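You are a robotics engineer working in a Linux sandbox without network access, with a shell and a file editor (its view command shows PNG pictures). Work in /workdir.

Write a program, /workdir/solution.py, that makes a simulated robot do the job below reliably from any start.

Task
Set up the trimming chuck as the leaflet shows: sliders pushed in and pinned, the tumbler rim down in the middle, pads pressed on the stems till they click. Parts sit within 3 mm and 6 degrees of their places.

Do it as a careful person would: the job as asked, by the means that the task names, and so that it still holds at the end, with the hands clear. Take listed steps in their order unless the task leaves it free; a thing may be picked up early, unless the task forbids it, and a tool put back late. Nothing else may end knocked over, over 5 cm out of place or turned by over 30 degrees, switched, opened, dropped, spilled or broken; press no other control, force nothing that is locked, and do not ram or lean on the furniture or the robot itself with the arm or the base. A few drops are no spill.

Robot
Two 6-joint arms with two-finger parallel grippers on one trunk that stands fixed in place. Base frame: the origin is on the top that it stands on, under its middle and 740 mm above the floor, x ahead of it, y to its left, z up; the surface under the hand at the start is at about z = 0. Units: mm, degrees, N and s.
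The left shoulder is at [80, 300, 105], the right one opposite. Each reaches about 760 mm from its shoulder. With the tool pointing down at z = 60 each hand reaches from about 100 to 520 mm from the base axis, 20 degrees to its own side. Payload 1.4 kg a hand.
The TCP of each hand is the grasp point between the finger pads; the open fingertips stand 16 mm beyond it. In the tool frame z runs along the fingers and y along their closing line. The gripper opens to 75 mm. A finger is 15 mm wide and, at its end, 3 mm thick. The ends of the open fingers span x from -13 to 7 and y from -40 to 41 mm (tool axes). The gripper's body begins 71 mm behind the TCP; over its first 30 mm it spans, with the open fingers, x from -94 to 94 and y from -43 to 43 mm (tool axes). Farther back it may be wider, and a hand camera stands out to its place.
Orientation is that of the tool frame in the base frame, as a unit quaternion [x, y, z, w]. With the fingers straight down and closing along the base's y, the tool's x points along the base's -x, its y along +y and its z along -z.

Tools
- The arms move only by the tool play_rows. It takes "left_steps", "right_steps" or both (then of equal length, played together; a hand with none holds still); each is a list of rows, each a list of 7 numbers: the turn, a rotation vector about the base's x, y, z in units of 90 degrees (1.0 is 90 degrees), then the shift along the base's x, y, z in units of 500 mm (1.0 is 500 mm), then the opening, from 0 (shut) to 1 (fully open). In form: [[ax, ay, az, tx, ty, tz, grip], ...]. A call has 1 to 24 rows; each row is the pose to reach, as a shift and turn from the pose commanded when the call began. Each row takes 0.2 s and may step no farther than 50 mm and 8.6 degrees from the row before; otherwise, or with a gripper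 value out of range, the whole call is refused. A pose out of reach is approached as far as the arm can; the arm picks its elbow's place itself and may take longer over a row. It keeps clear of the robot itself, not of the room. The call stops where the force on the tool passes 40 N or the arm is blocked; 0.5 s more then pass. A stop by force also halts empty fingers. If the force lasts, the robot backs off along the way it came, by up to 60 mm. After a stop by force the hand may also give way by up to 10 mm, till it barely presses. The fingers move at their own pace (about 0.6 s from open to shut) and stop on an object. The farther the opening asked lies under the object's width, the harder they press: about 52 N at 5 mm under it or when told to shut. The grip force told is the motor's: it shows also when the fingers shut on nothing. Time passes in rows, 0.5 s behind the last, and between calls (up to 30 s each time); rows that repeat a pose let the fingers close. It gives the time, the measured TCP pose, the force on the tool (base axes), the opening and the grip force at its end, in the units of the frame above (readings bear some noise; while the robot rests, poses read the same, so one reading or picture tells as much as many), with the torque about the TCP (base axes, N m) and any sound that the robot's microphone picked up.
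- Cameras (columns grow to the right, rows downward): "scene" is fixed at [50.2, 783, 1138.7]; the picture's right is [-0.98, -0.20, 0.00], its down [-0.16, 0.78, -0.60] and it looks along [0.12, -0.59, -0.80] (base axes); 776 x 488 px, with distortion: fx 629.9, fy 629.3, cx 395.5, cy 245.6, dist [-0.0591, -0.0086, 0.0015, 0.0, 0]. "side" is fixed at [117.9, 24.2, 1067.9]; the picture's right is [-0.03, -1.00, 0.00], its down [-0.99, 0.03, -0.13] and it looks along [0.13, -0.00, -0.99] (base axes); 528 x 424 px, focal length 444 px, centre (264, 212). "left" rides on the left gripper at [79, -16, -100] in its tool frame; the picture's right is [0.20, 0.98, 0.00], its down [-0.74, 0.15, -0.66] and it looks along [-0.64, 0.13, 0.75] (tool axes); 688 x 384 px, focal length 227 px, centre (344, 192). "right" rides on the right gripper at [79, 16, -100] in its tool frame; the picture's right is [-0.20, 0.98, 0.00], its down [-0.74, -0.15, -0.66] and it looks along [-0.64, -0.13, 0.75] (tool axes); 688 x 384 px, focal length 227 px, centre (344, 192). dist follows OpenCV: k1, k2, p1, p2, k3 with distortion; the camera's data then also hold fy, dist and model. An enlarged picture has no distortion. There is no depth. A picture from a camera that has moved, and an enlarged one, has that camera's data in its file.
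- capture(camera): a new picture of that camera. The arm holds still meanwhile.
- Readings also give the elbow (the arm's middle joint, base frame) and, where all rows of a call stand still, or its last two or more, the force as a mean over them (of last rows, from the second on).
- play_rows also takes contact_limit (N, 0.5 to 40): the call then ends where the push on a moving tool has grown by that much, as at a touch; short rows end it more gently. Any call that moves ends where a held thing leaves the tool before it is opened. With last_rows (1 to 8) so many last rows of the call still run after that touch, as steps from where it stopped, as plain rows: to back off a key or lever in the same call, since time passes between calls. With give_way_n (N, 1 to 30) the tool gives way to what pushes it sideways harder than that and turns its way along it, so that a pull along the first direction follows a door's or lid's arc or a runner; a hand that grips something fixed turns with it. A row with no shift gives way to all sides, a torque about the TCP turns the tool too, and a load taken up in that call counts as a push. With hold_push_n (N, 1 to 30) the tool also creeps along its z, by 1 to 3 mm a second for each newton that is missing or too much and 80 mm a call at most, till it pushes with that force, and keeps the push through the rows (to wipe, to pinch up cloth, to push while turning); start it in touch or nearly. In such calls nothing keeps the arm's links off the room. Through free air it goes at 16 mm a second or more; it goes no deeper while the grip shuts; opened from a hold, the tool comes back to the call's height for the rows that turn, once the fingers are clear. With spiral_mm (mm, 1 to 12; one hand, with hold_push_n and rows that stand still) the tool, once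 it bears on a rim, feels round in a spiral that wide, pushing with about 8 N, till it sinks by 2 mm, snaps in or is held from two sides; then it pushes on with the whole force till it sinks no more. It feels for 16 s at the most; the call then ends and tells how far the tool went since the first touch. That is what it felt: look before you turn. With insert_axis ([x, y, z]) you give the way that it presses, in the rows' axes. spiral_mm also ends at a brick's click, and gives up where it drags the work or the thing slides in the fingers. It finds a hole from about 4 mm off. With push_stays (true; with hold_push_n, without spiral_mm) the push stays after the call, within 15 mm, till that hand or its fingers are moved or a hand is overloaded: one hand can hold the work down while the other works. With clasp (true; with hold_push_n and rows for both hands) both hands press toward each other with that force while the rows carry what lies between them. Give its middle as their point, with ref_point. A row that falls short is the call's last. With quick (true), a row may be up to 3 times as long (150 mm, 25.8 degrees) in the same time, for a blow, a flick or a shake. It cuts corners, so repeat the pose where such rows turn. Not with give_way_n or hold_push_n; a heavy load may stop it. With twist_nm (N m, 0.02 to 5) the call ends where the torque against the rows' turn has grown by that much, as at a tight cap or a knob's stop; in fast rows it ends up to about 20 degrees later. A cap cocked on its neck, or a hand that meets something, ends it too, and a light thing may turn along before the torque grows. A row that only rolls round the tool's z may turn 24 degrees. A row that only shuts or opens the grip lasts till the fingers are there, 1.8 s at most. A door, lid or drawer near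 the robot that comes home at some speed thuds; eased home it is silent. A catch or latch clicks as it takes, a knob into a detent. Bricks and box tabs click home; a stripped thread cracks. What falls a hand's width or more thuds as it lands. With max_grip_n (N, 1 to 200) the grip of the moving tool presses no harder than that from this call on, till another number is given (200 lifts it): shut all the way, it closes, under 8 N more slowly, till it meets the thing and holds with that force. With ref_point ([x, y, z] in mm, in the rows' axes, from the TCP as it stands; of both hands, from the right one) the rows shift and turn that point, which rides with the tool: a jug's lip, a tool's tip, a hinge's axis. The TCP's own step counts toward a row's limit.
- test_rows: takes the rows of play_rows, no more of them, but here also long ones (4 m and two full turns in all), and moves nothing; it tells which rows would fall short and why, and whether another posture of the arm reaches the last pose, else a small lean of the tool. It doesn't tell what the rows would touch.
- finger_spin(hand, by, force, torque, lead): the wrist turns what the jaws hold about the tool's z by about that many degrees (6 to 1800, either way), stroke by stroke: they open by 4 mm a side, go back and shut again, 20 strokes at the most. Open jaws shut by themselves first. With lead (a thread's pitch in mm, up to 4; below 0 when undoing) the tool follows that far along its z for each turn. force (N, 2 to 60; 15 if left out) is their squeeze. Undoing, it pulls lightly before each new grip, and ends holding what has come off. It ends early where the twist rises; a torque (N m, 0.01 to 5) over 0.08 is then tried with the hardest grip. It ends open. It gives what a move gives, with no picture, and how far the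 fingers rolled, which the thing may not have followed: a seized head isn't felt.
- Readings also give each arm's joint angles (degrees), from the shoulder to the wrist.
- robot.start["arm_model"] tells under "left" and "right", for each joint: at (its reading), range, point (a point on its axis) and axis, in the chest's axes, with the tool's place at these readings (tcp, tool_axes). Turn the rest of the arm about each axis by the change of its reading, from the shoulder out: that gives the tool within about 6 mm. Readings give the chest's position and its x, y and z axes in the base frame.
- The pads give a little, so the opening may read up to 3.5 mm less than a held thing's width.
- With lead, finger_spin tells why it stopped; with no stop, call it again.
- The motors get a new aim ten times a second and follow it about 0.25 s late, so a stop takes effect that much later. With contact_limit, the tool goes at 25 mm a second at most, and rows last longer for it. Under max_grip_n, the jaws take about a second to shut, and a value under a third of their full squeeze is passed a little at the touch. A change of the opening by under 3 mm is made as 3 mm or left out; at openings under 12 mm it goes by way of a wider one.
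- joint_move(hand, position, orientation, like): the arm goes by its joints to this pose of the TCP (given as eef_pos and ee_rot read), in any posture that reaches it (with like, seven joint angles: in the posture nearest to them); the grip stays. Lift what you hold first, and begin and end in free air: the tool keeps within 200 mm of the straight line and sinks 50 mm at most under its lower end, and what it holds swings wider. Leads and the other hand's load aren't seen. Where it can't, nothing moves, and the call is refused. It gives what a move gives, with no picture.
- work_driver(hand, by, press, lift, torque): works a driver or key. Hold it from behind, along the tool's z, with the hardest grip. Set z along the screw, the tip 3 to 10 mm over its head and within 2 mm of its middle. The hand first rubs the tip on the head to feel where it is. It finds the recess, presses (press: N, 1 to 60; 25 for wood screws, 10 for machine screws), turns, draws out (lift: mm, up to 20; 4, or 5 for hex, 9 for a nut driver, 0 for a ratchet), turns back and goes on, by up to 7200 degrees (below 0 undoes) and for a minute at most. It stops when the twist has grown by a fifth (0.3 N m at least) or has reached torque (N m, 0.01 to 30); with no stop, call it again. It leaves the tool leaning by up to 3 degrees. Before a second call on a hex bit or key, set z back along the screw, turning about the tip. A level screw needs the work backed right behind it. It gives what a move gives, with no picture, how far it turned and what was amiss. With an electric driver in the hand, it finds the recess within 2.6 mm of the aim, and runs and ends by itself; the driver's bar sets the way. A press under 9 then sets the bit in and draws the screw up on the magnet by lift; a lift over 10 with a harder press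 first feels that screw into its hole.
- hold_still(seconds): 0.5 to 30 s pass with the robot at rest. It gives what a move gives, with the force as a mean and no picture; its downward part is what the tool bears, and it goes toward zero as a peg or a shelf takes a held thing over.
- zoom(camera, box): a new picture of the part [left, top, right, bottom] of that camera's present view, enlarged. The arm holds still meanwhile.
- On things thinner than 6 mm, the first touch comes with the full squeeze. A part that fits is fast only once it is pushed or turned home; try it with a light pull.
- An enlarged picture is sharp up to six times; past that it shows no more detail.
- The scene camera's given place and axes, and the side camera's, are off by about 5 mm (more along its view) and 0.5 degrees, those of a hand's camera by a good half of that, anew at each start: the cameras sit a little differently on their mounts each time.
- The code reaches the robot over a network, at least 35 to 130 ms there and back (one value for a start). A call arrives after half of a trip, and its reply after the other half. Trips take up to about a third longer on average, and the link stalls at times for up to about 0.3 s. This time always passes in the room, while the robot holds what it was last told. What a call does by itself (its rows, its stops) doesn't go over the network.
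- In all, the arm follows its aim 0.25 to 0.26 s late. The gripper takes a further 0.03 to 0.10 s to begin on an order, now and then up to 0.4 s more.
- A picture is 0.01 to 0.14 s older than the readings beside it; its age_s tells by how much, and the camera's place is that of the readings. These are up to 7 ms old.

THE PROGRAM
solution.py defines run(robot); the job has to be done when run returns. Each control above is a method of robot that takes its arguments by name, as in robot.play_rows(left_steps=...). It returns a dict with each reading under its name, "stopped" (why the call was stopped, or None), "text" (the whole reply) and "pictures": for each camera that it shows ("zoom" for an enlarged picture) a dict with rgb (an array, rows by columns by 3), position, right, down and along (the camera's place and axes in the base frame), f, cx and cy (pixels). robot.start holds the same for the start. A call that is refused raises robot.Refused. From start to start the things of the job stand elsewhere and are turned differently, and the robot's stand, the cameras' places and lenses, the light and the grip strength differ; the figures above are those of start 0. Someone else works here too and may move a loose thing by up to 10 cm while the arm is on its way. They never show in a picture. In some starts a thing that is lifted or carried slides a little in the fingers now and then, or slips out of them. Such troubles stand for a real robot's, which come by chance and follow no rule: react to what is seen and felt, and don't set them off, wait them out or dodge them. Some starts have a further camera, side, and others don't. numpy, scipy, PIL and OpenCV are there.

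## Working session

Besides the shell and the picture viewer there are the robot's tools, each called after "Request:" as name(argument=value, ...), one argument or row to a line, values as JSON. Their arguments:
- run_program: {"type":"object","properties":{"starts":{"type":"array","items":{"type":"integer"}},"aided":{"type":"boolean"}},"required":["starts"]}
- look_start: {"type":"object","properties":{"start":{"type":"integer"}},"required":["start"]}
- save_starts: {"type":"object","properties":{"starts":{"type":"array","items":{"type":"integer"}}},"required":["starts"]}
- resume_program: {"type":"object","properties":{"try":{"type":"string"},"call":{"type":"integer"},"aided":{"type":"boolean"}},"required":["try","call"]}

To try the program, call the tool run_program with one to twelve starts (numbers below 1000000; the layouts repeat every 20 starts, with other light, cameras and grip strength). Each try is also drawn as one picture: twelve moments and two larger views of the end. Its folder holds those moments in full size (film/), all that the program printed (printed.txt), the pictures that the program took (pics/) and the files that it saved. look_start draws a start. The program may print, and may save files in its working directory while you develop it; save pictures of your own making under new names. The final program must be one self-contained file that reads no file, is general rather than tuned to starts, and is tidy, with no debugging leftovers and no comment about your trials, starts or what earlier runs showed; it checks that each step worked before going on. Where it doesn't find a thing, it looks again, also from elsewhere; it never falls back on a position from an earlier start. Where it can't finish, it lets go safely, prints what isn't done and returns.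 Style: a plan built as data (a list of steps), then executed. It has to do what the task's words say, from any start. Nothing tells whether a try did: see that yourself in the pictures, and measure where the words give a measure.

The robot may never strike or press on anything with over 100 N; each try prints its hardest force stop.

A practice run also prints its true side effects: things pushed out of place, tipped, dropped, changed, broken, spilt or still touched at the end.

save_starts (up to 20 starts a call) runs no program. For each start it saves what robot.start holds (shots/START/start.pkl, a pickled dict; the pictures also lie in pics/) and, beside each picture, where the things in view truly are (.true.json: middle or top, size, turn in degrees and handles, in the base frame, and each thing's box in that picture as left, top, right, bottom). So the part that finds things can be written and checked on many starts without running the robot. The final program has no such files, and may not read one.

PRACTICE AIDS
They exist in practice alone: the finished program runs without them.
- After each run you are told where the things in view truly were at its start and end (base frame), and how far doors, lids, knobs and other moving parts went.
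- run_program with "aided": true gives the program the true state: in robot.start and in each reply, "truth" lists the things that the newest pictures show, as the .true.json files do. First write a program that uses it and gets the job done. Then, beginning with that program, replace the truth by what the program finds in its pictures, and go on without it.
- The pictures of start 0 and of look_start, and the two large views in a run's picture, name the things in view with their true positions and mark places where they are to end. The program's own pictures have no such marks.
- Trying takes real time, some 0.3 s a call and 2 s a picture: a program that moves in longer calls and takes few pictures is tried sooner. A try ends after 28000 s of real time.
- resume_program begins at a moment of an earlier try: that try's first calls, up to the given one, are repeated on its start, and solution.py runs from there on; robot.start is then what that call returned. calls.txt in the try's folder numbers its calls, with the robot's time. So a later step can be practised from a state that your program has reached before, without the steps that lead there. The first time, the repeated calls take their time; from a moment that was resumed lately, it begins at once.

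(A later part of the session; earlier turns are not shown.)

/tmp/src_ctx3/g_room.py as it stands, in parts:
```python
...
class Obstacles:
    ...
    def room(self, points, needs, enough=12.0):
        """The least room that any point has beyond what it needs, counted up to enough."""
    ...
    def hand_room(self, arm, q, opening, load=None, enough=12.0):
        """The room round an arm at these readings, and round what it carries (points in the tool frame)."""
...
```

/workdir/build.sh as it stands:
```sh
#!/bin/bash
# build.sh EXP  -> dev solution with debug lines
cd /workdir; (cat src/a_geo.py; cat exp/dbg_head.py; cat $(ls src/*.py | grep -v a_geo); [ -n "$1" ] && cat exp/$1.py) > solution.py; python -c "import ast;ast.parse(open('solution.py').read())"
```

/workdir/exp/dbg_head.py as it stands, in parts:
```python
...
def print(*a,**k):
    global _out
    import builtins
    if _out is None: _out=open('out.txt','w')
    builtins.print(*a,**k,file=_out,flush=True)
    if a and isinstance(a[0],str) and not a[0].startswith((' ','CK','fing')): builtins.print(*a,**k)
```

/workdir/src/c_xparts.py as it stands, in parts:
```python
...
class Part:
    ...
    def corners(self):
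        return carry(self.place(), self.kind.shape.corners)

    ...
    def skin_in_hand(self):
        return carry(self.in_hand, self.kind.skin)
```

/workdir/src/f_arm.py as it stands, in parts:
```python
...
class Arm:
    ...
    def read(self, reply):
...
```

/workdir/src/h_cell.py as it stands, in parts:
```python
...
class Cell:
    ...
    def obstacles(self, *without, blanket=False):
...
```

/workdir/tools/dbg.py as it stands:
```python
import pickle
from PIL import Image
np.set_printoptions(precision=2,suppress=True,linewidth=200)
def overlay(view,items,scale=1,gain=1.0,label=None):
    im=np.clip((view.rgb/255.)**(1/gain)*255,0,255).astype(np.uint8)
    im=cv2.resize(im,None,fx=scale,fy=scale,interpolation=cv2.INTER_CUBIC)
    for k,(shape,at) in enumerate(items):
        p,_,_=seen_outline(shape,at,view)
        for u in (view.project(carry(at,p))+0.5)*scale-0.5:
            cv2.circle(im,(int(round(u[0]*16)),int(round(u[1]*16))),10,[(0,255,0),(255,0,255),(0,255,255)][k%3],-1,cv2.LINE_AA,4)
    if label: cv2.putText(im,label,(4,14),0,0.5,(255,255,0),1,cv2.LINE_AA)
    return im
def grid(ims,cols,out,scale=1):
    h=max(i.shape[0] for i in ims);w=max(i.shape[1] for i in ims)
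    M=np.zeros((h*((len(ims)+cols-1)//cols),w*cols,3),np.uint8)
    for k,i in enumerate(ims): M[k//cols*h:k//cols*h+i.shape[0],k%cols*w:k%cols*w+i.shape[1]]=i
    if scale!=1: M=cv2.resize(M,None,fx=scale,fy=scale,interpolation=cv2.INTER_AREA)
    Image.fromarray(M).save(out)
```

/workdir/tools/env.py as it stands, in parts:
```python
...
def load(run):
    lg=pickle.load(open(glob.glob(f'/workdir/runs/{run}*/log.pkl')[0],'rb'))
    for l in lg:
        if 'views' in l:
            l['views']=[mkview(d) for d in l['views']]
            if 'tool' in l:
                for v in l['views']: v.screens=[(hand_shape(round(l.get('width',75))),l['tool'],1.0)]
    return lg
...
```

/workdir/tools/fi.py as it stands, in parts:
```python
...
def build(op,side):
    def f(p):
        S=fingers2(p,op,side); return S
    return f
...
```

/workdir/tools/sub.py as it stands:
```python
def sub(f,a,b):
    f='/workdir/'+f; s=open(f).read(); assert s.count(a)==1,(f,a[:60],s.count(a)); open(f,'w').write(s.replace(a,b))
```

Request:
run_program(
  starts=[1,20,23,9],
)

```text
start 1: the program crashed; ended at 75 s after 45 calls; force stops 0; side effects: chuck slider is still touched; picture: runs/019_start1/film.png
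truly, at the start (base frame, mm): jaw slider middle [488.0, 234.0, 26.0], turned -165.0 degrees; locking pin middle [445.0, 315.0, 30.0], turned -90.0 degrees; jaw stem middle [445.0, -125.0, 42.0], turned -90.0 degrees; jaw slider middle [360.0, 225.0, 26.0], turned 0.0 degrees; locking pin middle [390.0, 315.0, 30.0], turned -90.0 degrees; jaw stem middle [395.0, -125.0, 42.0], turned -90.0 degrees; jaw slider middle [244.0, 226.0, 26.0], turned 11.0 degrees; locking pin middle [335.0, 315.0, 30.0], turned -90.0 degrees; jaw stem middle [345.0, -125.0, 42.0], turned -90.0 degrees; upturned tumbler middle [175.0, -100.0, 43.0], turned 138.0 degrees; jaw pad middle [478.0, -255.0, 22.0], turned -180.0 degrees; jaw pad middle [315.0, -259.0, 22.0], turned -73.0 degrees; jaw pad middle [314.0, -205.0, 22.0], turned 90.0 degrees; chuck plate middle [355.0, 50.0, 28.0], turned -90.0 degrees; chuck board middle [355.0, 50.0, 14.0], turned -90.0 degrees; chuck leaflet middle [637.0, 82.0, 133.0], turned -91.0 degrees
truly, at the end (base frame, mm): jaw slider middle [486.0, 234.0, 26.0], turned -165.0 degrees; locking pin middle [445.0, 315.0, 30.0], turned -90.0 degrees; jaw stem middle [445.0, -125.0, 42.0], turned -90.0 degrees; jaw slider middle [360.0, 225.0, 26.0], turned 0.0 degrees; locking pin middle [390.0, 315.0, 30.0], turned -90.0 degrees; jaw stem middle [395.0, -125.0, 42.0], turned -90.0 degrees; jaw slider middle [244.0, 226.0, 26.0], turned 11.0 degrees; locking pin middle [335.0, 315.0, 30.0], turned -90.0 degrees; jaw stem middle [345.0, -125.0, 42.0], turned -90.0 degrees; upturned tumbler middle [175.0, -100.0, 43.0], turned 138.0 degrees; jaw pad middle [478.0, -255.0, 22.0], turned -180.0 degrees; jaw pad middle [315.0, -259.0, 22.0], turned -73.0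 degrees; jaw pad middle [314.0, -205.0, 22.0], turned 90.0 degrees; chuck leaflet middle [637.0, 82.0, 133.0], turned -91.0 degrees; chuck board middle [355.0, 50.0, 14.0], turned -90.0 degrees; chuck plate middle [355.0, 50.0, 28.0], turned -90.0 degrees
Traceback (most recent call last):
  File "solution.py", line 2176, in run
    try: _run(Spy(robot))
         ~~~~^^^^^^^^^^^^
  File "solution.py", line 2169, in run
    execute(cell, plan)
    ~~~~~~~^^^^^^^^^^^^
  File "solution.py", line 2159, in execute
    step.work(cell)
    ~~~~~~~~~^^^^^^
  File "solution.py", line 2084, in mount
    self.put(grasp.arm, [grasp.goal], self.free_seats(kind) if grasp.part.kind is kind else [])
    ~~~~~~~~^^^^^^^^^^^^^^^^^^^^^^^^^^^^^^^^^^^^^^^^^^^^^^^^^^^^^^^^^^^^^^^^^^^^^^^^^^^^^^^^^^^
  File "solution.py", line 2034, in put
    if self.obstacles().room(part.corners(), np.zeros(1)) < 10:
       ~~~~~~~~~~~~~~~~~~~~~^^^^^^^^^^^^^^^^^^^^^^^^^^^^^
  File "solution.py", line 1294, in room
    enough = min(enough, np.maximum((points[close] @ normals.T + offsets).max(1) - needs[close], gaps[close]).min())
                                                                                   ~~~~~^^^^^^^
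IndexError: boolean index did not match indexed array along axis 0; size of axis is 1 but size of corresponding boolean axis is 28

start 20: the program crashed; ended at 72 s after 46 calls; force stops 0; side effects: chuck slider is still touched; picture: runs/019_start20/film.png
truly, at the start (base frame, mm): jaw slider middle [448.0, 225.0, 26.0], turned 0.0 degrees; locking pin middle [445.0, 315.0, 30.0], turned -90.0 degrees; jaw stem middle [445.0, -125.0, 42.0], turned -90.0 degrees; jaw slider middle [373.0, 228.0, 26.0], turned 76.0 degrees; locking pin middle [390.0, 315.0, 30.0], turned -90.0 degrees; jaw stem middle [395.0, -125.0, 42.0], turned -90.0 degrees; jaw slider middle [301.0, 224.0, 26.0], turned 36.0 degrees; locking pin middle [335.0, 315.0, 30.0], turned -90.0 degrees; jaw stem middle [345.0, -125.0, 42.0], turned -90.0 degrees; upturned tumbler middle [170.0, -149.0, 43.0], turned 125.0 degrees; jaw pad middle [475.0, -270.0, 17.0], turned 10.0 degrees; jaw pad middle [442.0, -187.0, 22.0], turned 79.0 degrees; jaw pad middle [257.0, -178.0, 22.0], turned -103.0 degrees; chuck plate middle [355.0, 50.0, 28.0], turned -90.0 degrees; chuck board middle [355.0, 50.0, 14.0], turned -90.0 degrees; chuck leaflet middle [629.0, 72.0, 133.0], turned -85.0 degrees
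truly, at the end (base frame, mm): jaw slider middle [440.0, 197.0, 26.0], turned 4.0 degrees; locking pin middle [445.0, 315.0, 30.0], turned -90.0 degrees; jaw stem middle [445.0, -125.0, 42.0], turned -90.0 degrees; jaw slider middle [373.0, 227.0, 26.0], turned 76.0 degrees; locking pin middle [390.0, 315.0, 30.0], turned -90.0 degrees; jaw stem middle [395.0, -125.0, 42.0], turned -90.0 degrees; jaw slider middle [301.0, 224.0, 26.0], turned 36.0 degrees; locking pin middle [335.0, 315.0, 30.0], turned -90.0 degrees; jaw stem middle [345.0, -125.0, 42.0], turned -90.0 degrees; upturned tumbler middle [170.0, -149.0, 43.0], turned 125.0 degrees; jaw pad middle [475.0, -270.0, 17.0], turned 10.0 degrees; jaw pad middle [442.0, -187.0, 22.0], turned 79.0 degrees; jaw pad middle [257.0, -178.0, 22.0], turned -103.0 degrees; chuck board middle [355.0, 50.0, 14.0], turned -90.0 degrees; chuck plate middle [355.0, 50.0, 28.0], turned -90.0 degrees; chuck leaflet middle [629.0, 72.0, 133.0], turned -85.0 degrees
Traceback (most recent call last):
  File "solution.py", line 2176, in run
    try: _run(Spy(robot))
         ~~~~^^^^^^^^^^^^
  File "solution.py", line 2169, in run
    execute(cell, plan)
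    ~~~~~~~^^^^^^^^^^^^
  File "solution.py", line 2159, in execute
    step.work(cell)
    ~~~~~~~~~^^^^^^
  File "solution.py", line 2084, in mount
    self.put(grasp.arm, [grasp.goal], self.free_seats(kind) if grasp.part.kind is kind else [])
    ~~~~~~~~^^^^^^^^^^^^^^^^^^^^^^^^^^^^^^^^^^^^^^^^^^^^^^^^^^^^^^^^^^^^^^^^^^^^^^^^^^^^^^^^^^^
  File "solution.py", line 2034, in put
    if self.obstacles().room(part.corners(), np.zeros(1)) < 10:
       ~~~~~~~~~~~~~~~~~~~~~^^^^^^^^^^^^^^^^^^^^^^^^^^^^^
  File "solution.py", line 1294, in room
    enough = min(enough, np.maximum((points[close] @ normals.T + offsets).max(1) - needs[close], gaps[close]).min())
                                                                                   ~~~~~^^^^^^^
IndexError: boolean index did not match indexed array along axis 0; size of axis is 1 but size of corresponding boolean axis is 28

start 23: the program crashed; ended at 65 s after 43 calls; force stops 0; side effects: chuck slider is still touched; picture: runs/019_start23/film.png
truly, at the start (base frame, mm): jaw slider middle [448.0, 325.0, 26.0], turned 0.0 degrees; locking pin middle [445.0, 415.0, 30.0], turned -90.0 degrees; jaw stem middle [445.0, -25.0, 42.0], turned -90.0 degrees; jaw slider middle [360.0, 325.0, 26.0], turned 0.0 degrees; locking pin middle [390.0, 415.0, 30.0], turned -90.0 degrees; jaw stem middle [395.0, -25.0, 42.0], turned -90.0 degrees; jaw slider middle [185.0, 0.0, 14.0], turned -91.0 degrees; locking pin middle [335.0, 415.0, 30.0], turned -90.0 degrees; jaw stem middle [345.0, -25.0, 42.0], turned -90.0 degrees; upturned tumbler middle [260.0, -40.0, 55.0], turned -90.0 degrees; jaw pad middle [516.0, -110.0, 17.0], turned -95.0 degrees; jaw pad middle [421.0, -180.0, 17.0], turned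 -178.0 degrees; jaw pad middle [314.0, -105.0, 22.0], turned 90.0 degrees; chuck plate middle [355.0, 150.0, 28.0], turned -90.0 degrees; chuck board middle [355.0, 150.0, 14.0], turned -90.0 degrees; chuck leaflet middle [625.0, 180.0, 133.0], turned -90.0 degrees
truly, at the end (base frame, mm): jaw slider middle [448.0, 325.0, 26.0], turned 0.0 degrees; locking pin middle [445.0, 415.0, 30.0], turned -90.0 degrees; jaw stem middle [445.0, -25.0, 42.0], turned -90.0 degrees; jaw slider middle [360.0, 325.0, 26.0], turned 0.0 degrees; locking pin middle [390.0, 415.0, 30.0], turned -90.0 degrees; jaw stem middle [395.0, -25.0, 42.0], turned -90.0 degrees; jaw slider middle [185.0, 0.0, 14.0], turned -91.0 degrees; locking pin middle [335.0, 415.0, 30.0], turned -90.0 degrees; jaw stem middle [345.0, -25.0, 42.0], turned -90.0 degrees; upturned tumbler middle [260.0, -40.0, 55.0], turned -90.0 degrees; jaw pad middle [516.0, -110.0, 17.0], turned -95.0 degrees; jaw pad middle [421.0, -180.0, 17.0], turned -178.0 degrees; jaw pad middle [314.0, -105.0, 22.0], turned 90.0 degrees; chuck board middle [355.0, 150.0, 14.0], turned -90.0 degrees; chuck plate middle [355.0, 150.0, 28.0], turned -90.0 degrees; chuck leaflet middle [625.0, 180.0, 133.0], turned -90.0 degrees
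Traceback (most recent call last):
  File "solution.py", line 2176, in run
    try: _run(Spy(robot))
         ~~~~^^^^^^^^^^^^
  File "solution.py", line 2169, in run
    execute(cell, plan)
    ~~~~~~~^^^^^^^^^^^^
  File "solution.py", line 2159, in execute
    step.work(cell)
    ~~~~~~~~~^^^^^^
  File "solution.py", line 2084, in mount
    self.put(grasp.arm, [grasp.goal], self.free_seats(kind) if grasp.part.kind is kind else [])
    ~~~~~~~~^^^^^^^^^^^^^^^^^^^^^^^^^^^^^^^^^^^^^^^^^^^^^^^^^^^^^^^^^^^^^^^^^^^^^^^^^^^^^^^^^^^
  File "solution.py", line 2034, in put
    if self.obstacles().room(part.corners(), np.zeros(1)) < 10:
       ~~~~~~~~~~~~~~~~~~~~~^^^^^^^^^^^^^^^^^^^^^^^^^^^^^
  File "solution.py", line 1294, in room
    enough = min(enough, np.maximum((points[close] @ normals.T + offsets).max(1) - needs[close], gaps[close]).min())
                                                                                   ~~~~~^^^^^^^
IndexError: boolean index did not match indexed array along axis 0; size of axis is 1 but size of corresponding boolean axis is 28

start 9: the program crashed; ended at 68 s after 43 calls; force stops 0; side effects: chuck slider is still touched; picture: runs/019_start9/film.png
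truly, at the start (base frame, mm): jaw slider middle [447.0, 220.0, 26.0], turned -88.0 degrees; locking pin middle [485.0, 317.0, 21.0], turned 91.0 degrees; jaw stem middle [445.0, -125.0, 42.0], turned -90.0 degrees; jaw slider middle [360.0, 225.0, 26.0], turned 0.0 degrees; locking pin middle [390.0, 315.0, 30.0], turned -90.0 degrees; jaw stem middle [395.0, -125.0, 42.0], turned -90.0 degrees; jaw slider middle [197.0, 209.0, 14.0], turned 90.0 degrees; locking pin middle [335.0, 315.0, 30.0], turned -90.0 degrees; jaw stem middle [345.0, -125.0, 42.0], turned -90.0 degrees; upturned tumbler middle [227.0, -119.0, 55.0], turned 102.0 degrees; jaw pad middle [478.0, -219.0, 22.0], turned 150.0 degrees; jaw pad middle [334.0, -270.0, 17.0], turned 100.0 degrees; jaw pad middle [230.0, -189.0, 22.0], turned 159.0 degrees; chuck plate middle [355.0, 50.0, 28.0], turned -90.0 degrees; chuck board middle [355.0, 50.0, 14.0], turned -90.0 degrees; chuck leaflet middle [623.0, 76.0, 133.0], turned -92.0 degrees
truly, at the end (base frame, mm): jaw slider middle [447.0, 220.0, 26.0], turned -88.0 degrees; locking pin middle [485.0, 317.0, 21.0], turned 91.0 degrees; jaw stem middle [445.0, -125.0, 42.0], turned -90.0 degrees; jaw slider middle [360.0, 225.0, 26.0], turned 1.0 degrees; locking pin middle [390.0, 315.0, 30.0], turned -90.0 degrees; jaw stem middle [395.0, -125.0, 42.0], turned -90.0 degrees; jaw slider middle [197.0, 209.0, 14.0], turned 90.0 degrees; locking pin middle [335.0, 315.0, 30.0], turned -90.0 degrees; jaw stem middle [345.0, -125.0, 42.0], turned -90.0 degrees; upturned tumbler middle [227.0, -119.0, 55.0], turned 102.0 degrees; jaw pad middle [478.0, -219.0, 22.0], turned 150.0 degrees; jaw pad middle [334.0, -270.0, 17.0], turned 100.0 degrees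; jaw pad middle [230.0, -189.0, 22.0], turned 159.0 degrees; chuck board middle [355.0, 50.0, 14.0], turned -90.0 degrees; chuck plate middle [355.0, 50.0, 28.0], turned -90.0 degrees; chuck leaflet middle [623.0, 76.0, 133.0], turned -92.0 degrees
Traceback (most recent call last):
  File "solution.py", line 2176, in run
    try: _run(Spy(robot))
         ~~~~^^^^^^^^^^^^
  File "solution.py", line 2169, in run
    execute(cell, plan)
    ~~~~~~~^^^^^^^^^^^^
  File "solution.py", line 2159, in execute
    step.work(cell)
    ~~~~~~~~~^^^^^^
  File "solution.py", line 2084, in mount
    self.put(grasp.arm, [grasp.goal], self.free_seats(kind) if grasp.part.kind is kind else [])
    ~~~~~~~~^^^^^^^^^^^^^^^^^^^^^^^^^^^^^^^^^^^^^^^^^^^^^^^^^^^^^^^^^^^^^^^^^^^^^^^^^^^^^^^^^^^
  File "solution.py", line 2034, in put
    if self.obstacles().room(part.corners(), np.zeros(1)) < 10:
       ~~~~~~~~~~~~~~~~~~~~~^^^^^^^^^^^^^^^^^^^^^^^^^^^^^
  File "solution.py", line 1294, in room
    enough = min(enough, np.maximum((points[close] @ normals.T + offsets).max(1) - needs[close], gaps[close]).min())
                                                                                   ~~~~~^^^^^^^
IndexError: boolean index did not match indexed array along axis 0; size of axis is 1 but size of corresponding boolean axis is 28
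```

```bash
cd /workdir; python - <<'E'
exec(open('/workdir/tools/sub.py').read())
sub('src/j_work.py','''            if self.obstacles().room(part.corners(), np.zeros(1)) < 10:
''','''            if self.obstacles().hand_room(arm, arm.q, part.width, part.skin_in_hand()) < 8:
''')
E
./build.sh wrap
```

```text
(no output)
```

Request:
run_program(
  starts=[20],
)

```text
start 20: the program ran to its end; ended at 706 s after 494 calls; force stops 0; side effects: none; picture: runs/020_start20/film.png
truly, at the start (base frame, mm): jaw slider middle [448.0, 225.0, 26.0], turned 0.0 degrees; locking pin middle [445.0, 315.0, 30.0], turned -90.0 degrees; jaw stem middle [445.0, -125.0, 42.0], turned -90.0 degrees; jaw slider middle [373.0, 228.0, 26.0], turned 76.0 degrees; locking pin middle [390.0, 315.0, 30.0], turned -90.0 degrees; jaw stem middle [395.0, -125.0, 42.0], turned -90.0 degrees; jaw slider middle [301.0, 224.0, 26.0], turned 36.0 degrees; locking pin middle [335.0, 315.0, 30.0], turned -90.0 degrees; jaw stem middle [345.0, -125.0, 42.0], turned -90.0 degrees; upturned tumbler middle [170.0, -149.0, 43.0], turned 125.0 degrees; jaw pad middle [475.0, -270.0, 17.0], turned 10.0 degrees; jaw pad middle [442.0, -187.0, 22.0], turned 79.0 degrees; jaw pad middle [257.0, -178.0, 22.0], turned -103.0 degrees; chuck plate middle [355.0, 50.0, 28.0], turned -90.0 degrees; chuck board middle [355.0, 50.0, 14.0], turned -90.0 degrees; chuck leaflet middle [629.0, 72.0, 133.0], turned -85.0 degrees
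truly, at the end (base frame, mm): jaw slider middle [326.0, -1.0, 50.0], turned -119.0 degrees; locking pin middle [429.0, 50.0, 46.0], turned -105.0 degrees; jaw stem middle [396.0, 50.0, 74.0], turned -74.0 degrees; jaw slider middle [325.0, 102.0, 50.0], turned 120.0 degrees; locking pin middle [318.0, 115.0, 46.0], turned -139.0 degrees; jaw stem middle [334.0, 86.0, 74.0], turned -60.0 degrees; jaw slider middle [414.0, 50.0, 50.0], turned 0.0 degrees; locking pin middle [318.0, -14.0, 46.0], turned 166.0 degrees; jaw stem middle [334.0, 15.0, 74.0], turned -77.0 degrees; upturned tumbler middle [355.0, 51.0, 71.0], turned 139.0 degrees; jaw pad middle [396.0, 50.0, 102.0], turned 97.0 degrees; jaw pad middle [334.0, 15.0, 102.0], turned 125.0 degrees; jaw pad middle [334.0, 86.0, 102.0], turned -83.0 degrees; orange t-shirt middle [364.0, 632.0, 32.0], its own corners (two of the hem, then the upper outer ends) [[359.0, 711.0, 1.0], [369.0, 639.0, 1.0], [266.0, 582.0, 1.0], [441.0, 687.0, 1.0]], the middle of its top edge [342.0, 548.0, 5.0], 21% lying open; chuck plate middle [355.0, 50.0, 28.0], turned -90.0 degrees; chuck board middle [355.0, 50.0, 14.0], turned -90.0 degrees
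The chuck is set up.
```

```bash
cd /workdir; grep -v "^     " runs/020_start20/out.txt | cut -c1-150 | grep -v "regard\|CK\|closed"
```

```text
fingers 0.97 [ 3.21  0.49 -3.5 ]
fingers 0.97 [ 1.72 -2.43 -0.06]
   id slider new [-54. 174.  25.] tilt 0 merit 0.84 views 1
   id slider new [ 19. 178.  26.] tilt 0 merit 0.82 views 1
   id pin new [-20. 265.  29.] tilt 0 merit 0.81 views 1
   id pin new [ 35. 266.  29.] tilt 0 merit 0.77 views 1
   id pin new [ 91. 265.  29.] tilt 0 merit 0.76 views 1
   id slider new [ 93. 175.  26.] tilt 0 merit 0.87 views 1
   id pad new [ -98. -228.   22.] tilt 0 merit 0.87 views 1
   id tumbler new [-185. -199.   42.] tilt 0 merit 0.89 views 1
  search [  40. -280.   24.] right 203 ['pad']
   id pad new [ 120. -319.   17.] tilt 41 merit 0.87 views 1
   id pad new [  87. -237.   22.] tilt 0 merit 0.83 views 1
 take slider [ 93.15 175.22  25.74] left to 2 cost 3.1 lean 0
   study slider [ 93.48 175.08  25.28] tilt 0 merit 0.84 first 0.84 
   study slider [ 93.84 174.95  25.06] tilt 0 merit 0.86 first 0.86 
 put slider 2 [-29.5 -51.1  35.8] tilt 0
   gone pad [ -97.7  -228.17   21.77]
   held at [-0.41 -0.24  0.24]
   study slider [-29.55 -50.42  50.13] tilt 1 merit 0.79 first 0.79 seat 2 True [-0.63 -0.26  0.33] 0.6
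   id pad new [ -99. -229.   22.] tilt 0 merit 0.87 views 1
 take slider [ 18.75 177.67  25.66] left to 1 cost 3.1 lean 0
   study slider [ 18.34 177.04  24.96] tilt 0 merit 0.84 first 0.84 
   study slider [ 18.56 177.14  25.25] tilt 0 merit 0.85 first 0.85 
 put slider None [ 45. 185.  12.] tilt 0
   study slider [ 43.95 186.74  24.88] tilt 0 merit 0.85 first 0.85 
 take slider [ 43.95 186.74  24.88] left to 1 cost 2.7 lean 0
   study slider [ 44.03 186.84  24.52] tilt 0 merit 0.83 first 0.83 
   study slider [ 44.22 186.76  24.67] tilt 0 merit 0.88 first 0.88 
 put slider 1 [-29.5  51.1  35.8] tilt 0
   held at [-0.85 -0.37 -0.65]
   study slider [-28.82  50.67  48.48] tilt 1 merit 0.83 first 0.83 seat 1 True [-0.84 -0.4  -1.32] 0.6
 take slider [-54.28 174.16  25.35] left to 0 cost 3.6 lean 0
   study slider [-53.73 173.28  24.62] tilt 0 merit 0.90 first 0.90 
   study slider [-53.55 173.36  24.72] tilt 0 merit 0.89 first 0.89 
 put slider 0 [59.   0.  35.8] tilt 0
   held at [-0.27 -0.38 -0.24]
   study slider [58.99 -0.24 49.05] tilt 0 merit 0.85 first 0.85 seat 0 True [-0.08 -0.23 -0.75] 0.4
   id pad known [  87. -237.   22.] tilt 0 merit 0.71 views 2
 take pin [-19.8  265.48  29.12] left to 2 cost 3.8 lean 0
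   study pin [-19.83 264.99  29.15] tilt 0 merit 0.91 first 0.91 
   study pin [-19.78 265.06  29.17] tilt 0 merit 0.88 first 0.88 
   id tumbler new [  7. 545.  42.] tilt 0 merit 0.20 views 1
 put pin 2 [-37.   -64.09  28.8 ] tilt 0
   held at [-0.04  0.03  0.04]
   id pin known [-37. -64.  46.] tilt 1 merit 0.51 views 1
   id pin known [-37. -62.  49.] tilt 1 merit 0.49 views 2
   study pin [-36.79 -62.35  49.07] tilt 1 merit 0.49 first 0.51 seat 2 False [-1.36 -0.59  3.77] 0.9
   id pin new [-37. -61.  52.] tilt 0 merit 0.48 views 1
  search [-30. -70.  24.] left 337 ['pin']
  search [-30.  35.  24.] left 282 ['pin']
  search [-30. -35.  24.] left 249 ['pin']
  search [   5. -210.   24.] left 248 ['pin']
   id pad known [  87. -237.   22.] tilt 0 merit 0.76 views 3
  search [-100.  105.   24.] left 213 ['pin']
  search [ -30. -105.   24.] left 178 ['pin']
   id pin known [-40. -61.  52.] tilt 0 merit 0.86 views 1
 take pin [-39.63 -61.31  52.  ] left to 2 cost 3.5 lean 0
   id pin known [-39. -62.  51.] tilt 0 merit 0.67 views 2
   id pin known [-37. -64.  46.] tilt 0 merit 0.48 views 3
   study pin [-36.91 -63.9   45.96] tilt 0 merit 0.48 first 0.48 seat 2 True [-0.08  0.04  0.66] 0.5
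   id pin new [-37. -61.  52.] tilt 0 merit 0.44 views 1
  search [-30. -70.  24.] left 337 ['pin']
   id pin new [-37. -59.  52.] tilt 0 merit 0.53 views 1
 take pin [-37.23 -58.68  52.19] left to 2 cost 3.8 lean 0
   id pin known [-37. -64.  46.] tilt 0 merit 0.54 views 2
   id pin known [-38. -69.  50.] tilt 31 merit 0.56 views 3
   study pin [-38.02 -68.6   50.09] tilt 31 merit 0.56 first 0.53 
 take pin [ 90.61 265.25  29.2 ] left to 0 cost 3.8 lean 10
   study pin [ 90.57 264.92  29.01] tilt 0 merit 0.87 first 0.87 
   study pin [ 90.94 265.02  28.57] tilt 0 merit 0.87 first 0.87 
 put pin 0 [74.   0.  28.8] tilt 0
   held at [ 0.04  0.21 -0.02]
   id pin known [74.  0. 46.] tilt 0 merit 0.69 views 1
   id pin known [74.  0. 46.] tilt 0 merit 0.65 views 2
   study pin [73.8   0.17 45.57] tilt 0 merit 0.65 first 0.68 seat 0 True [-0.17  0.13  0.27] 0.2
 take pin [ 35.36 265.59  29.13] left to 1 cost 4.2 lean 10
   study pin [ 35.   264.99  28.95] tilt 0 merit 0.87 first 0.87 
   study pin [ 35.   265.01  28.76] tilt 0 merit 0.89 first 0.89 
   id pin known [-37. -64.  45.] tilt 0 merit 0.73 views 3
 put pin 1 [-37.    64.09  28.8 ] tilt 0
   held at [ 0.04  0.01 -0.15]
   study pin [-37.1   64.15  45.16] tilt 0 merit 0.91 first 0.91 seat 1 True [ 0.01  0.05 -0.14] 0.3
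 take pin [-36.91 -64.13  45.34] left to 2 cost 4.0 lean 0
   id pin known [-37. -64.  45.] tilt 0 merit 0.50 views 3
   id pin known [-37. -64.  47.] tilt 0 merit 0.51 views 3
   study pin [-36.8  -63.55  46.56] tilt 0 merit 0.51 first 0.51 seat 2 True [-0.51 -0.09  1.26] 0.2
 take stem [ -10.  -175.    41.9] right to 2 cost 2.0 lean 10
   study stem [  -9.89 -174.94   41.82] tilt 0 merit 0.77 first 0.92 
   id pad known [ 119. -319.   17.] tilt 40 merit 0.84 views 2
   study stem [ -10.08 -174.98   41.93] tilt 0 merit 0.76 first 0.91 
 put stem 2 [-20.5  -35.51  43.7 ] tilt 0
   held at [-0.52 -0.45 -0.14]
   study stem [-20.69 -34.84  73.62] tilt 0 merit 0.70 first 0.85 seat 2 True [-0.45 -0.43 -0.08] 0.1
 take stem [  40.  -175.    41.9] right to 1 cost 2.5 lean 20
   study stem [  40.41 -174.86   41.81] tilt 0 merit 0.77 first 0.92 
   study stem [  40.73 -174.67   41.65] tilt 0 merit 0.80 first 0.95 
   id pad known [ 119. -319.   17.] tilt 39 merit 0.83 views 3
 put stem 1 [-20.5   35.51  43.7 ] tilt 0
   held at [ 0.23 -0.21  0.48]
   study stem [-20.89  35.02  74.06] tilt 1 merit 0.73 first 0.88 seat 1 True [-0.05  0.2   0.36] 0.8
 take stem [  90.  -175.    41.9] right to 0 cost 2.6 lean 20
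   study stem [  90.4  -174.81   41.76] tilt 0 merit 0.78 first 0.93 
   study stem [  90.8  -174.68   41.66] tilt 0 merit 0.80 first 0.95 
 put stem 0 [41.   0.  43.7] tilt 0
   held at [ 0.45  0.84 -0.15]
   study stem [41.36  0.92 73.57] tilt 1 merit 0.79 first 0.94 seat 0 True [ 0.63  1.16 -0.13] 0.7
 take tumbler [-185.28 -199.36   42.36] left to 0 cost 3.3 lean 20
   study tumbler [-183.96 -199.91   41.81] tilt 0 merit 0.92 first 0.92 
   study tumbler [-183.71 -200.1    41.72] tilt 0 merit 0.92 first 0.92 
 put tumbler 0 [ 0.  0. 28.] tilt 0
   held at [-0.15  1.42  0.08]
   study tumbler [-0.36  1.75 70.83] tilt 0 merit 0.87 first 0.87 seat 0 True [-0.26  1.62  0.33] 0.2
 take pad [  86.95 -236.65   22.24] right to 2 cost 3.2 lean 10
   study pad [  86.65 -237.32   22.44] tilt 0 merit 0.94 first 0.94 
   study pad [  86.93 -237.35   22.19] tilt 0 merit 0.95 first 0.95 
   id pad known [ 119. -320.   18.] tilt 40 merit 0.83 views 3
 put pad 2 [-20.5  -35.51  91.7 ] tilt 0
   held at [-0.41 -0.34 -0.11]
   study pad [-20.8  -35.02 101.79] tilt 0 merit 0.93 first 0.93 seat 2 True [-0.28 -0.5   0.09] 0.1
 take pad [ 119.22 -319.5    17.54] right to 0 cost 4.4 lean 20
   id pad known [ 121. -319.   18.] tilt 39 merit 0.73 views 3
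   study pad [ 120.77 -319.43   17.56] tilt 39 merit 0.73 first 0.87 
   id pad known [ 120. -319.   18.] tilt 39 merit 0.87 views 1
   study pad [ 120.34 -318.53   17.92] tilt 39 merit 0.87 first 0.86 
   id tumbler new [-52. 235.  54.] tilt 0 merit 0.00 views 1
 put pad None [  41.58 -250.     17.08] tilt 20
   id pad known [  40. -252.   22.] tilt 0 merit 0.93 views 1
   study pad [  40.11 -251.9    22.02] tilt 0 merit 0.93 first 0.34 
 take pad [ -98.73 -229.32   21.65] left to 1 cost 4.7 lean 20
   study pad [ -97.67 -228.11   21.78] tilt 0 merit 0.95 first 0.95 
   study pad [ -97.46 -228.27   21.71] tilt 0 merit 0.95 first 0.95 
 put pad 1 [-20.5   35.51  91.7 ] tilt 0
   held at [ 0.53 -0.3  -0.12]
   study pad [-21.37  36.25 101.73] tilt 1 merit 0.94 first 0.94 seat 1 True [1.16 0.45 0.03] 0.6
 take pad [  40.11 -251.9    22.02] right to 0 cost 5.2 lean 20
   study pad [  40.18 -251.27   21.01] tilt 0 merit 0.94 first 0.94 
   study pad [  40.69 -251.21   21.42] tilt 0 merit 0.96 first 0.96 
 put pad 0 [41.   0.  91.7] tilt 0
   held at [-0.05  0.66 -0.11]
   study pad [ 40.55   0.31 101.55] tilt 0 merit 0.89 first 0.89 seat 0 True [-0.4   0.26 -0.15] 0.4
   id tumbler new [-57. 235.  42.] tilt 0 merit -0.00 views 1
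   review stem 0 0.75 27 [ 0.87  1.13 -0.12] 0.7
   review stem 1 0.43 26 [-0.11  0.94  0.35] 0.7
   study stem [-21.1   36.97  74.06] tilt 1 merit 0.69 first 0.84 seat 1 True [ 1.74 -0.59  0.36] 0.8
   review stem 2 0.00 0 [-0.45 -0.43 -0.08] 0.1
   study stem [-20.96 -35.43  73.62] tilt 0 merit 0.82 first 0.97 seat 2 True [ 0.19 -0.37 -0.08] 0.1
   review slider 0 0.82 422 [ 0.09  0.46 -0.03] 0.3
   review slider 1 0.69 444 [-0.07  0.38  0.61] 1.1
   review pin 1 0.89 250 [ 0.75 -1.01 -0.32] 1.0
   review pin 0 0.95 189 [ 0.13  0.92 -0.33] 0.7
   review slider 2 0.73 490 [-1.22  0.09 -0.29] 1.8
   review tumbler 0 0.81 363 [0.38 1.42 0.29] 0.7
   review pad 0 0.90 328 [-0.01  0.61  0.1 ] 0.5
   review pad 2 0.92 441 [-0.52 -0.5   0.08] 0.5
   review pad 1 0.94 358 [ 1.34 -0.01  0.17] 0.7
   review pin 2 0.96 238 [-0.11 -0.14  0.15] 0.3
The chuck is set up.
  cpu 88.753133193
```

```bash
cd /workdir
grep -n -B12 "put slider None\|put pad None" runs/020_start20/out.txt | cut -c1-170; python - <<'E'
exec(open('tools/env.py').read())
lg=[l for l in load('020') if 'views' in l]
for i,l in enumerate(lg):
    if l.get('fitted') and l['fitted'][0][0]=='pin' and np.linalg.norm(l['fitted'][0][1][:2,3])<80 and not any(p[4] for p in l['parts']): print(i,l['n'],l['fitted'][0][1][:3,3])
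E
```

```text
26-     press 8.0 N short -2.2 [0.06 2.56 0.58] [-3.2, -4.5, 1.4] None
27-   regard 0.74 176 [ 0.77 -0.25 -0.95] [-0.41  0.25 -0.1 ] trim [ 0.31 -0.07  0.14]
28-   gone pad [ -97.7  -228.17   21.77]
29-   held at [-0.41 -0.24  0.24]
30-   study slider [-29.55 -50.42  50.13] tilt 1 merit 0.79 first 0.79 seat 2 True [-0.63 -0.26  0.33] 0.6
31-   id pad new [ -99. -229.   22.] tilt 0 merit 0.87 views 1
32-CK 64 64 t=95 cpu=18
33- take slider [ 18.75 177.67  25.66] left to 1 cost 3.1 lean 0
34-   study slider [ 18.34 177.04  24.96] tilt 0 merit 0.84 first 0.84 
35-   study slider [ 18.56 177.14  25.25] tilt 0 merit 0.85 first 0.85 
36-   closed 21.2 51.9 [-0.79  0.   -1.08]
37-   regard 0.69 322 [-0.08  0.02  0.24] [-0.25  0.4   0.16] trim [ 0.48 -0.99  0.13]
38: put slider None [ 45. 185.  12.] tilt 0
--
251-   study pad [-20.8  -35.02 101.79] tilt 0 merit 0.93 first 0.93 seat 2 True [-0.28 -0.5   0.09] 0.1
252-CK 392 392 t=558 cpu=71
253- take pad [ 119.22 -319.5    17.54] right to 0 cost 4.4 lean 20
254-   id pad known [ 121. -319.   18.] tilt 39 merit 0.73 views 3
255-   study pad [ 120.77 -319.43   17.56] tilt 39 merit 0.73 first 0.87 
256-   id pad known [ 120. -319.   18.] tilt 39 merit 0.87 views 1
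257-   study pad [ 120.34 -318.53   17.92] tilt 39 merit 0.87 first 0.86 
258-   closed 30.7 52.2 [ 1.07  0.   -1.07]
259-   regard 0.58 83 [-2.05 -0.56  3.39] [ 0.02 -6.02 -0.01] trim [-0.88 -0.49 -0.12]
260-   id tumbler new [-52. 235.  54.] tilt 0 merit 0.00 views 1
261-   regard 0.95 141 [ 2.2   0.52 -3.7 ] [ 0.02  5.26 -0.  ] trim [-0.15  1.4  -0.8 ]
262-   regard 0.97 143 [ 0.03  0.01 -0.03] [-0.04  0.    0.01] trim [0.46 1.2  0.03]
263: put pad None [  41.58 -250.     17.08] tilt 20
36 169 [-36.83 -62.62  32.57]
43 184 [-36.93 -64.04  29.46]
51 216 [73.83  0.13 29.07]
57 243 [-37.05  64.07  28.66]
58 246 [-36.82 -63.6   30.06]
```

```bash
cd /workdir; wc -l src/*.py; cat build.sh; ls runs | tail -5
```

```text
   136 src/a_geo.py
   349 src/b_fit.py
   131 src/c_shapes.py
   119 src/c_xparts.py
    86 src/d_cal.py
   217 src/e_find.py
   172 src/f_arm.py
    77 src/g_room.py
   299 src/h_cell.py
   194 src/i_plan.py
   283 src/j_work.py
    55 src/k_main.py
  2118 total
#!/bin/bash
# build.sh EXP  -> dev solution with debug lines
cd /workdir; (cat src/a_geo.py; cat exp/dbg_head.py; cat $(ls src/*.py | grep -v a_geo); [ -n "$1" ] && cat exp/$1.py) > solution.py; python -c "import ast;ast.parse(open('solution.py').read())"
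019_start1
019_start20
019_start23
019_start9
020_start20
```

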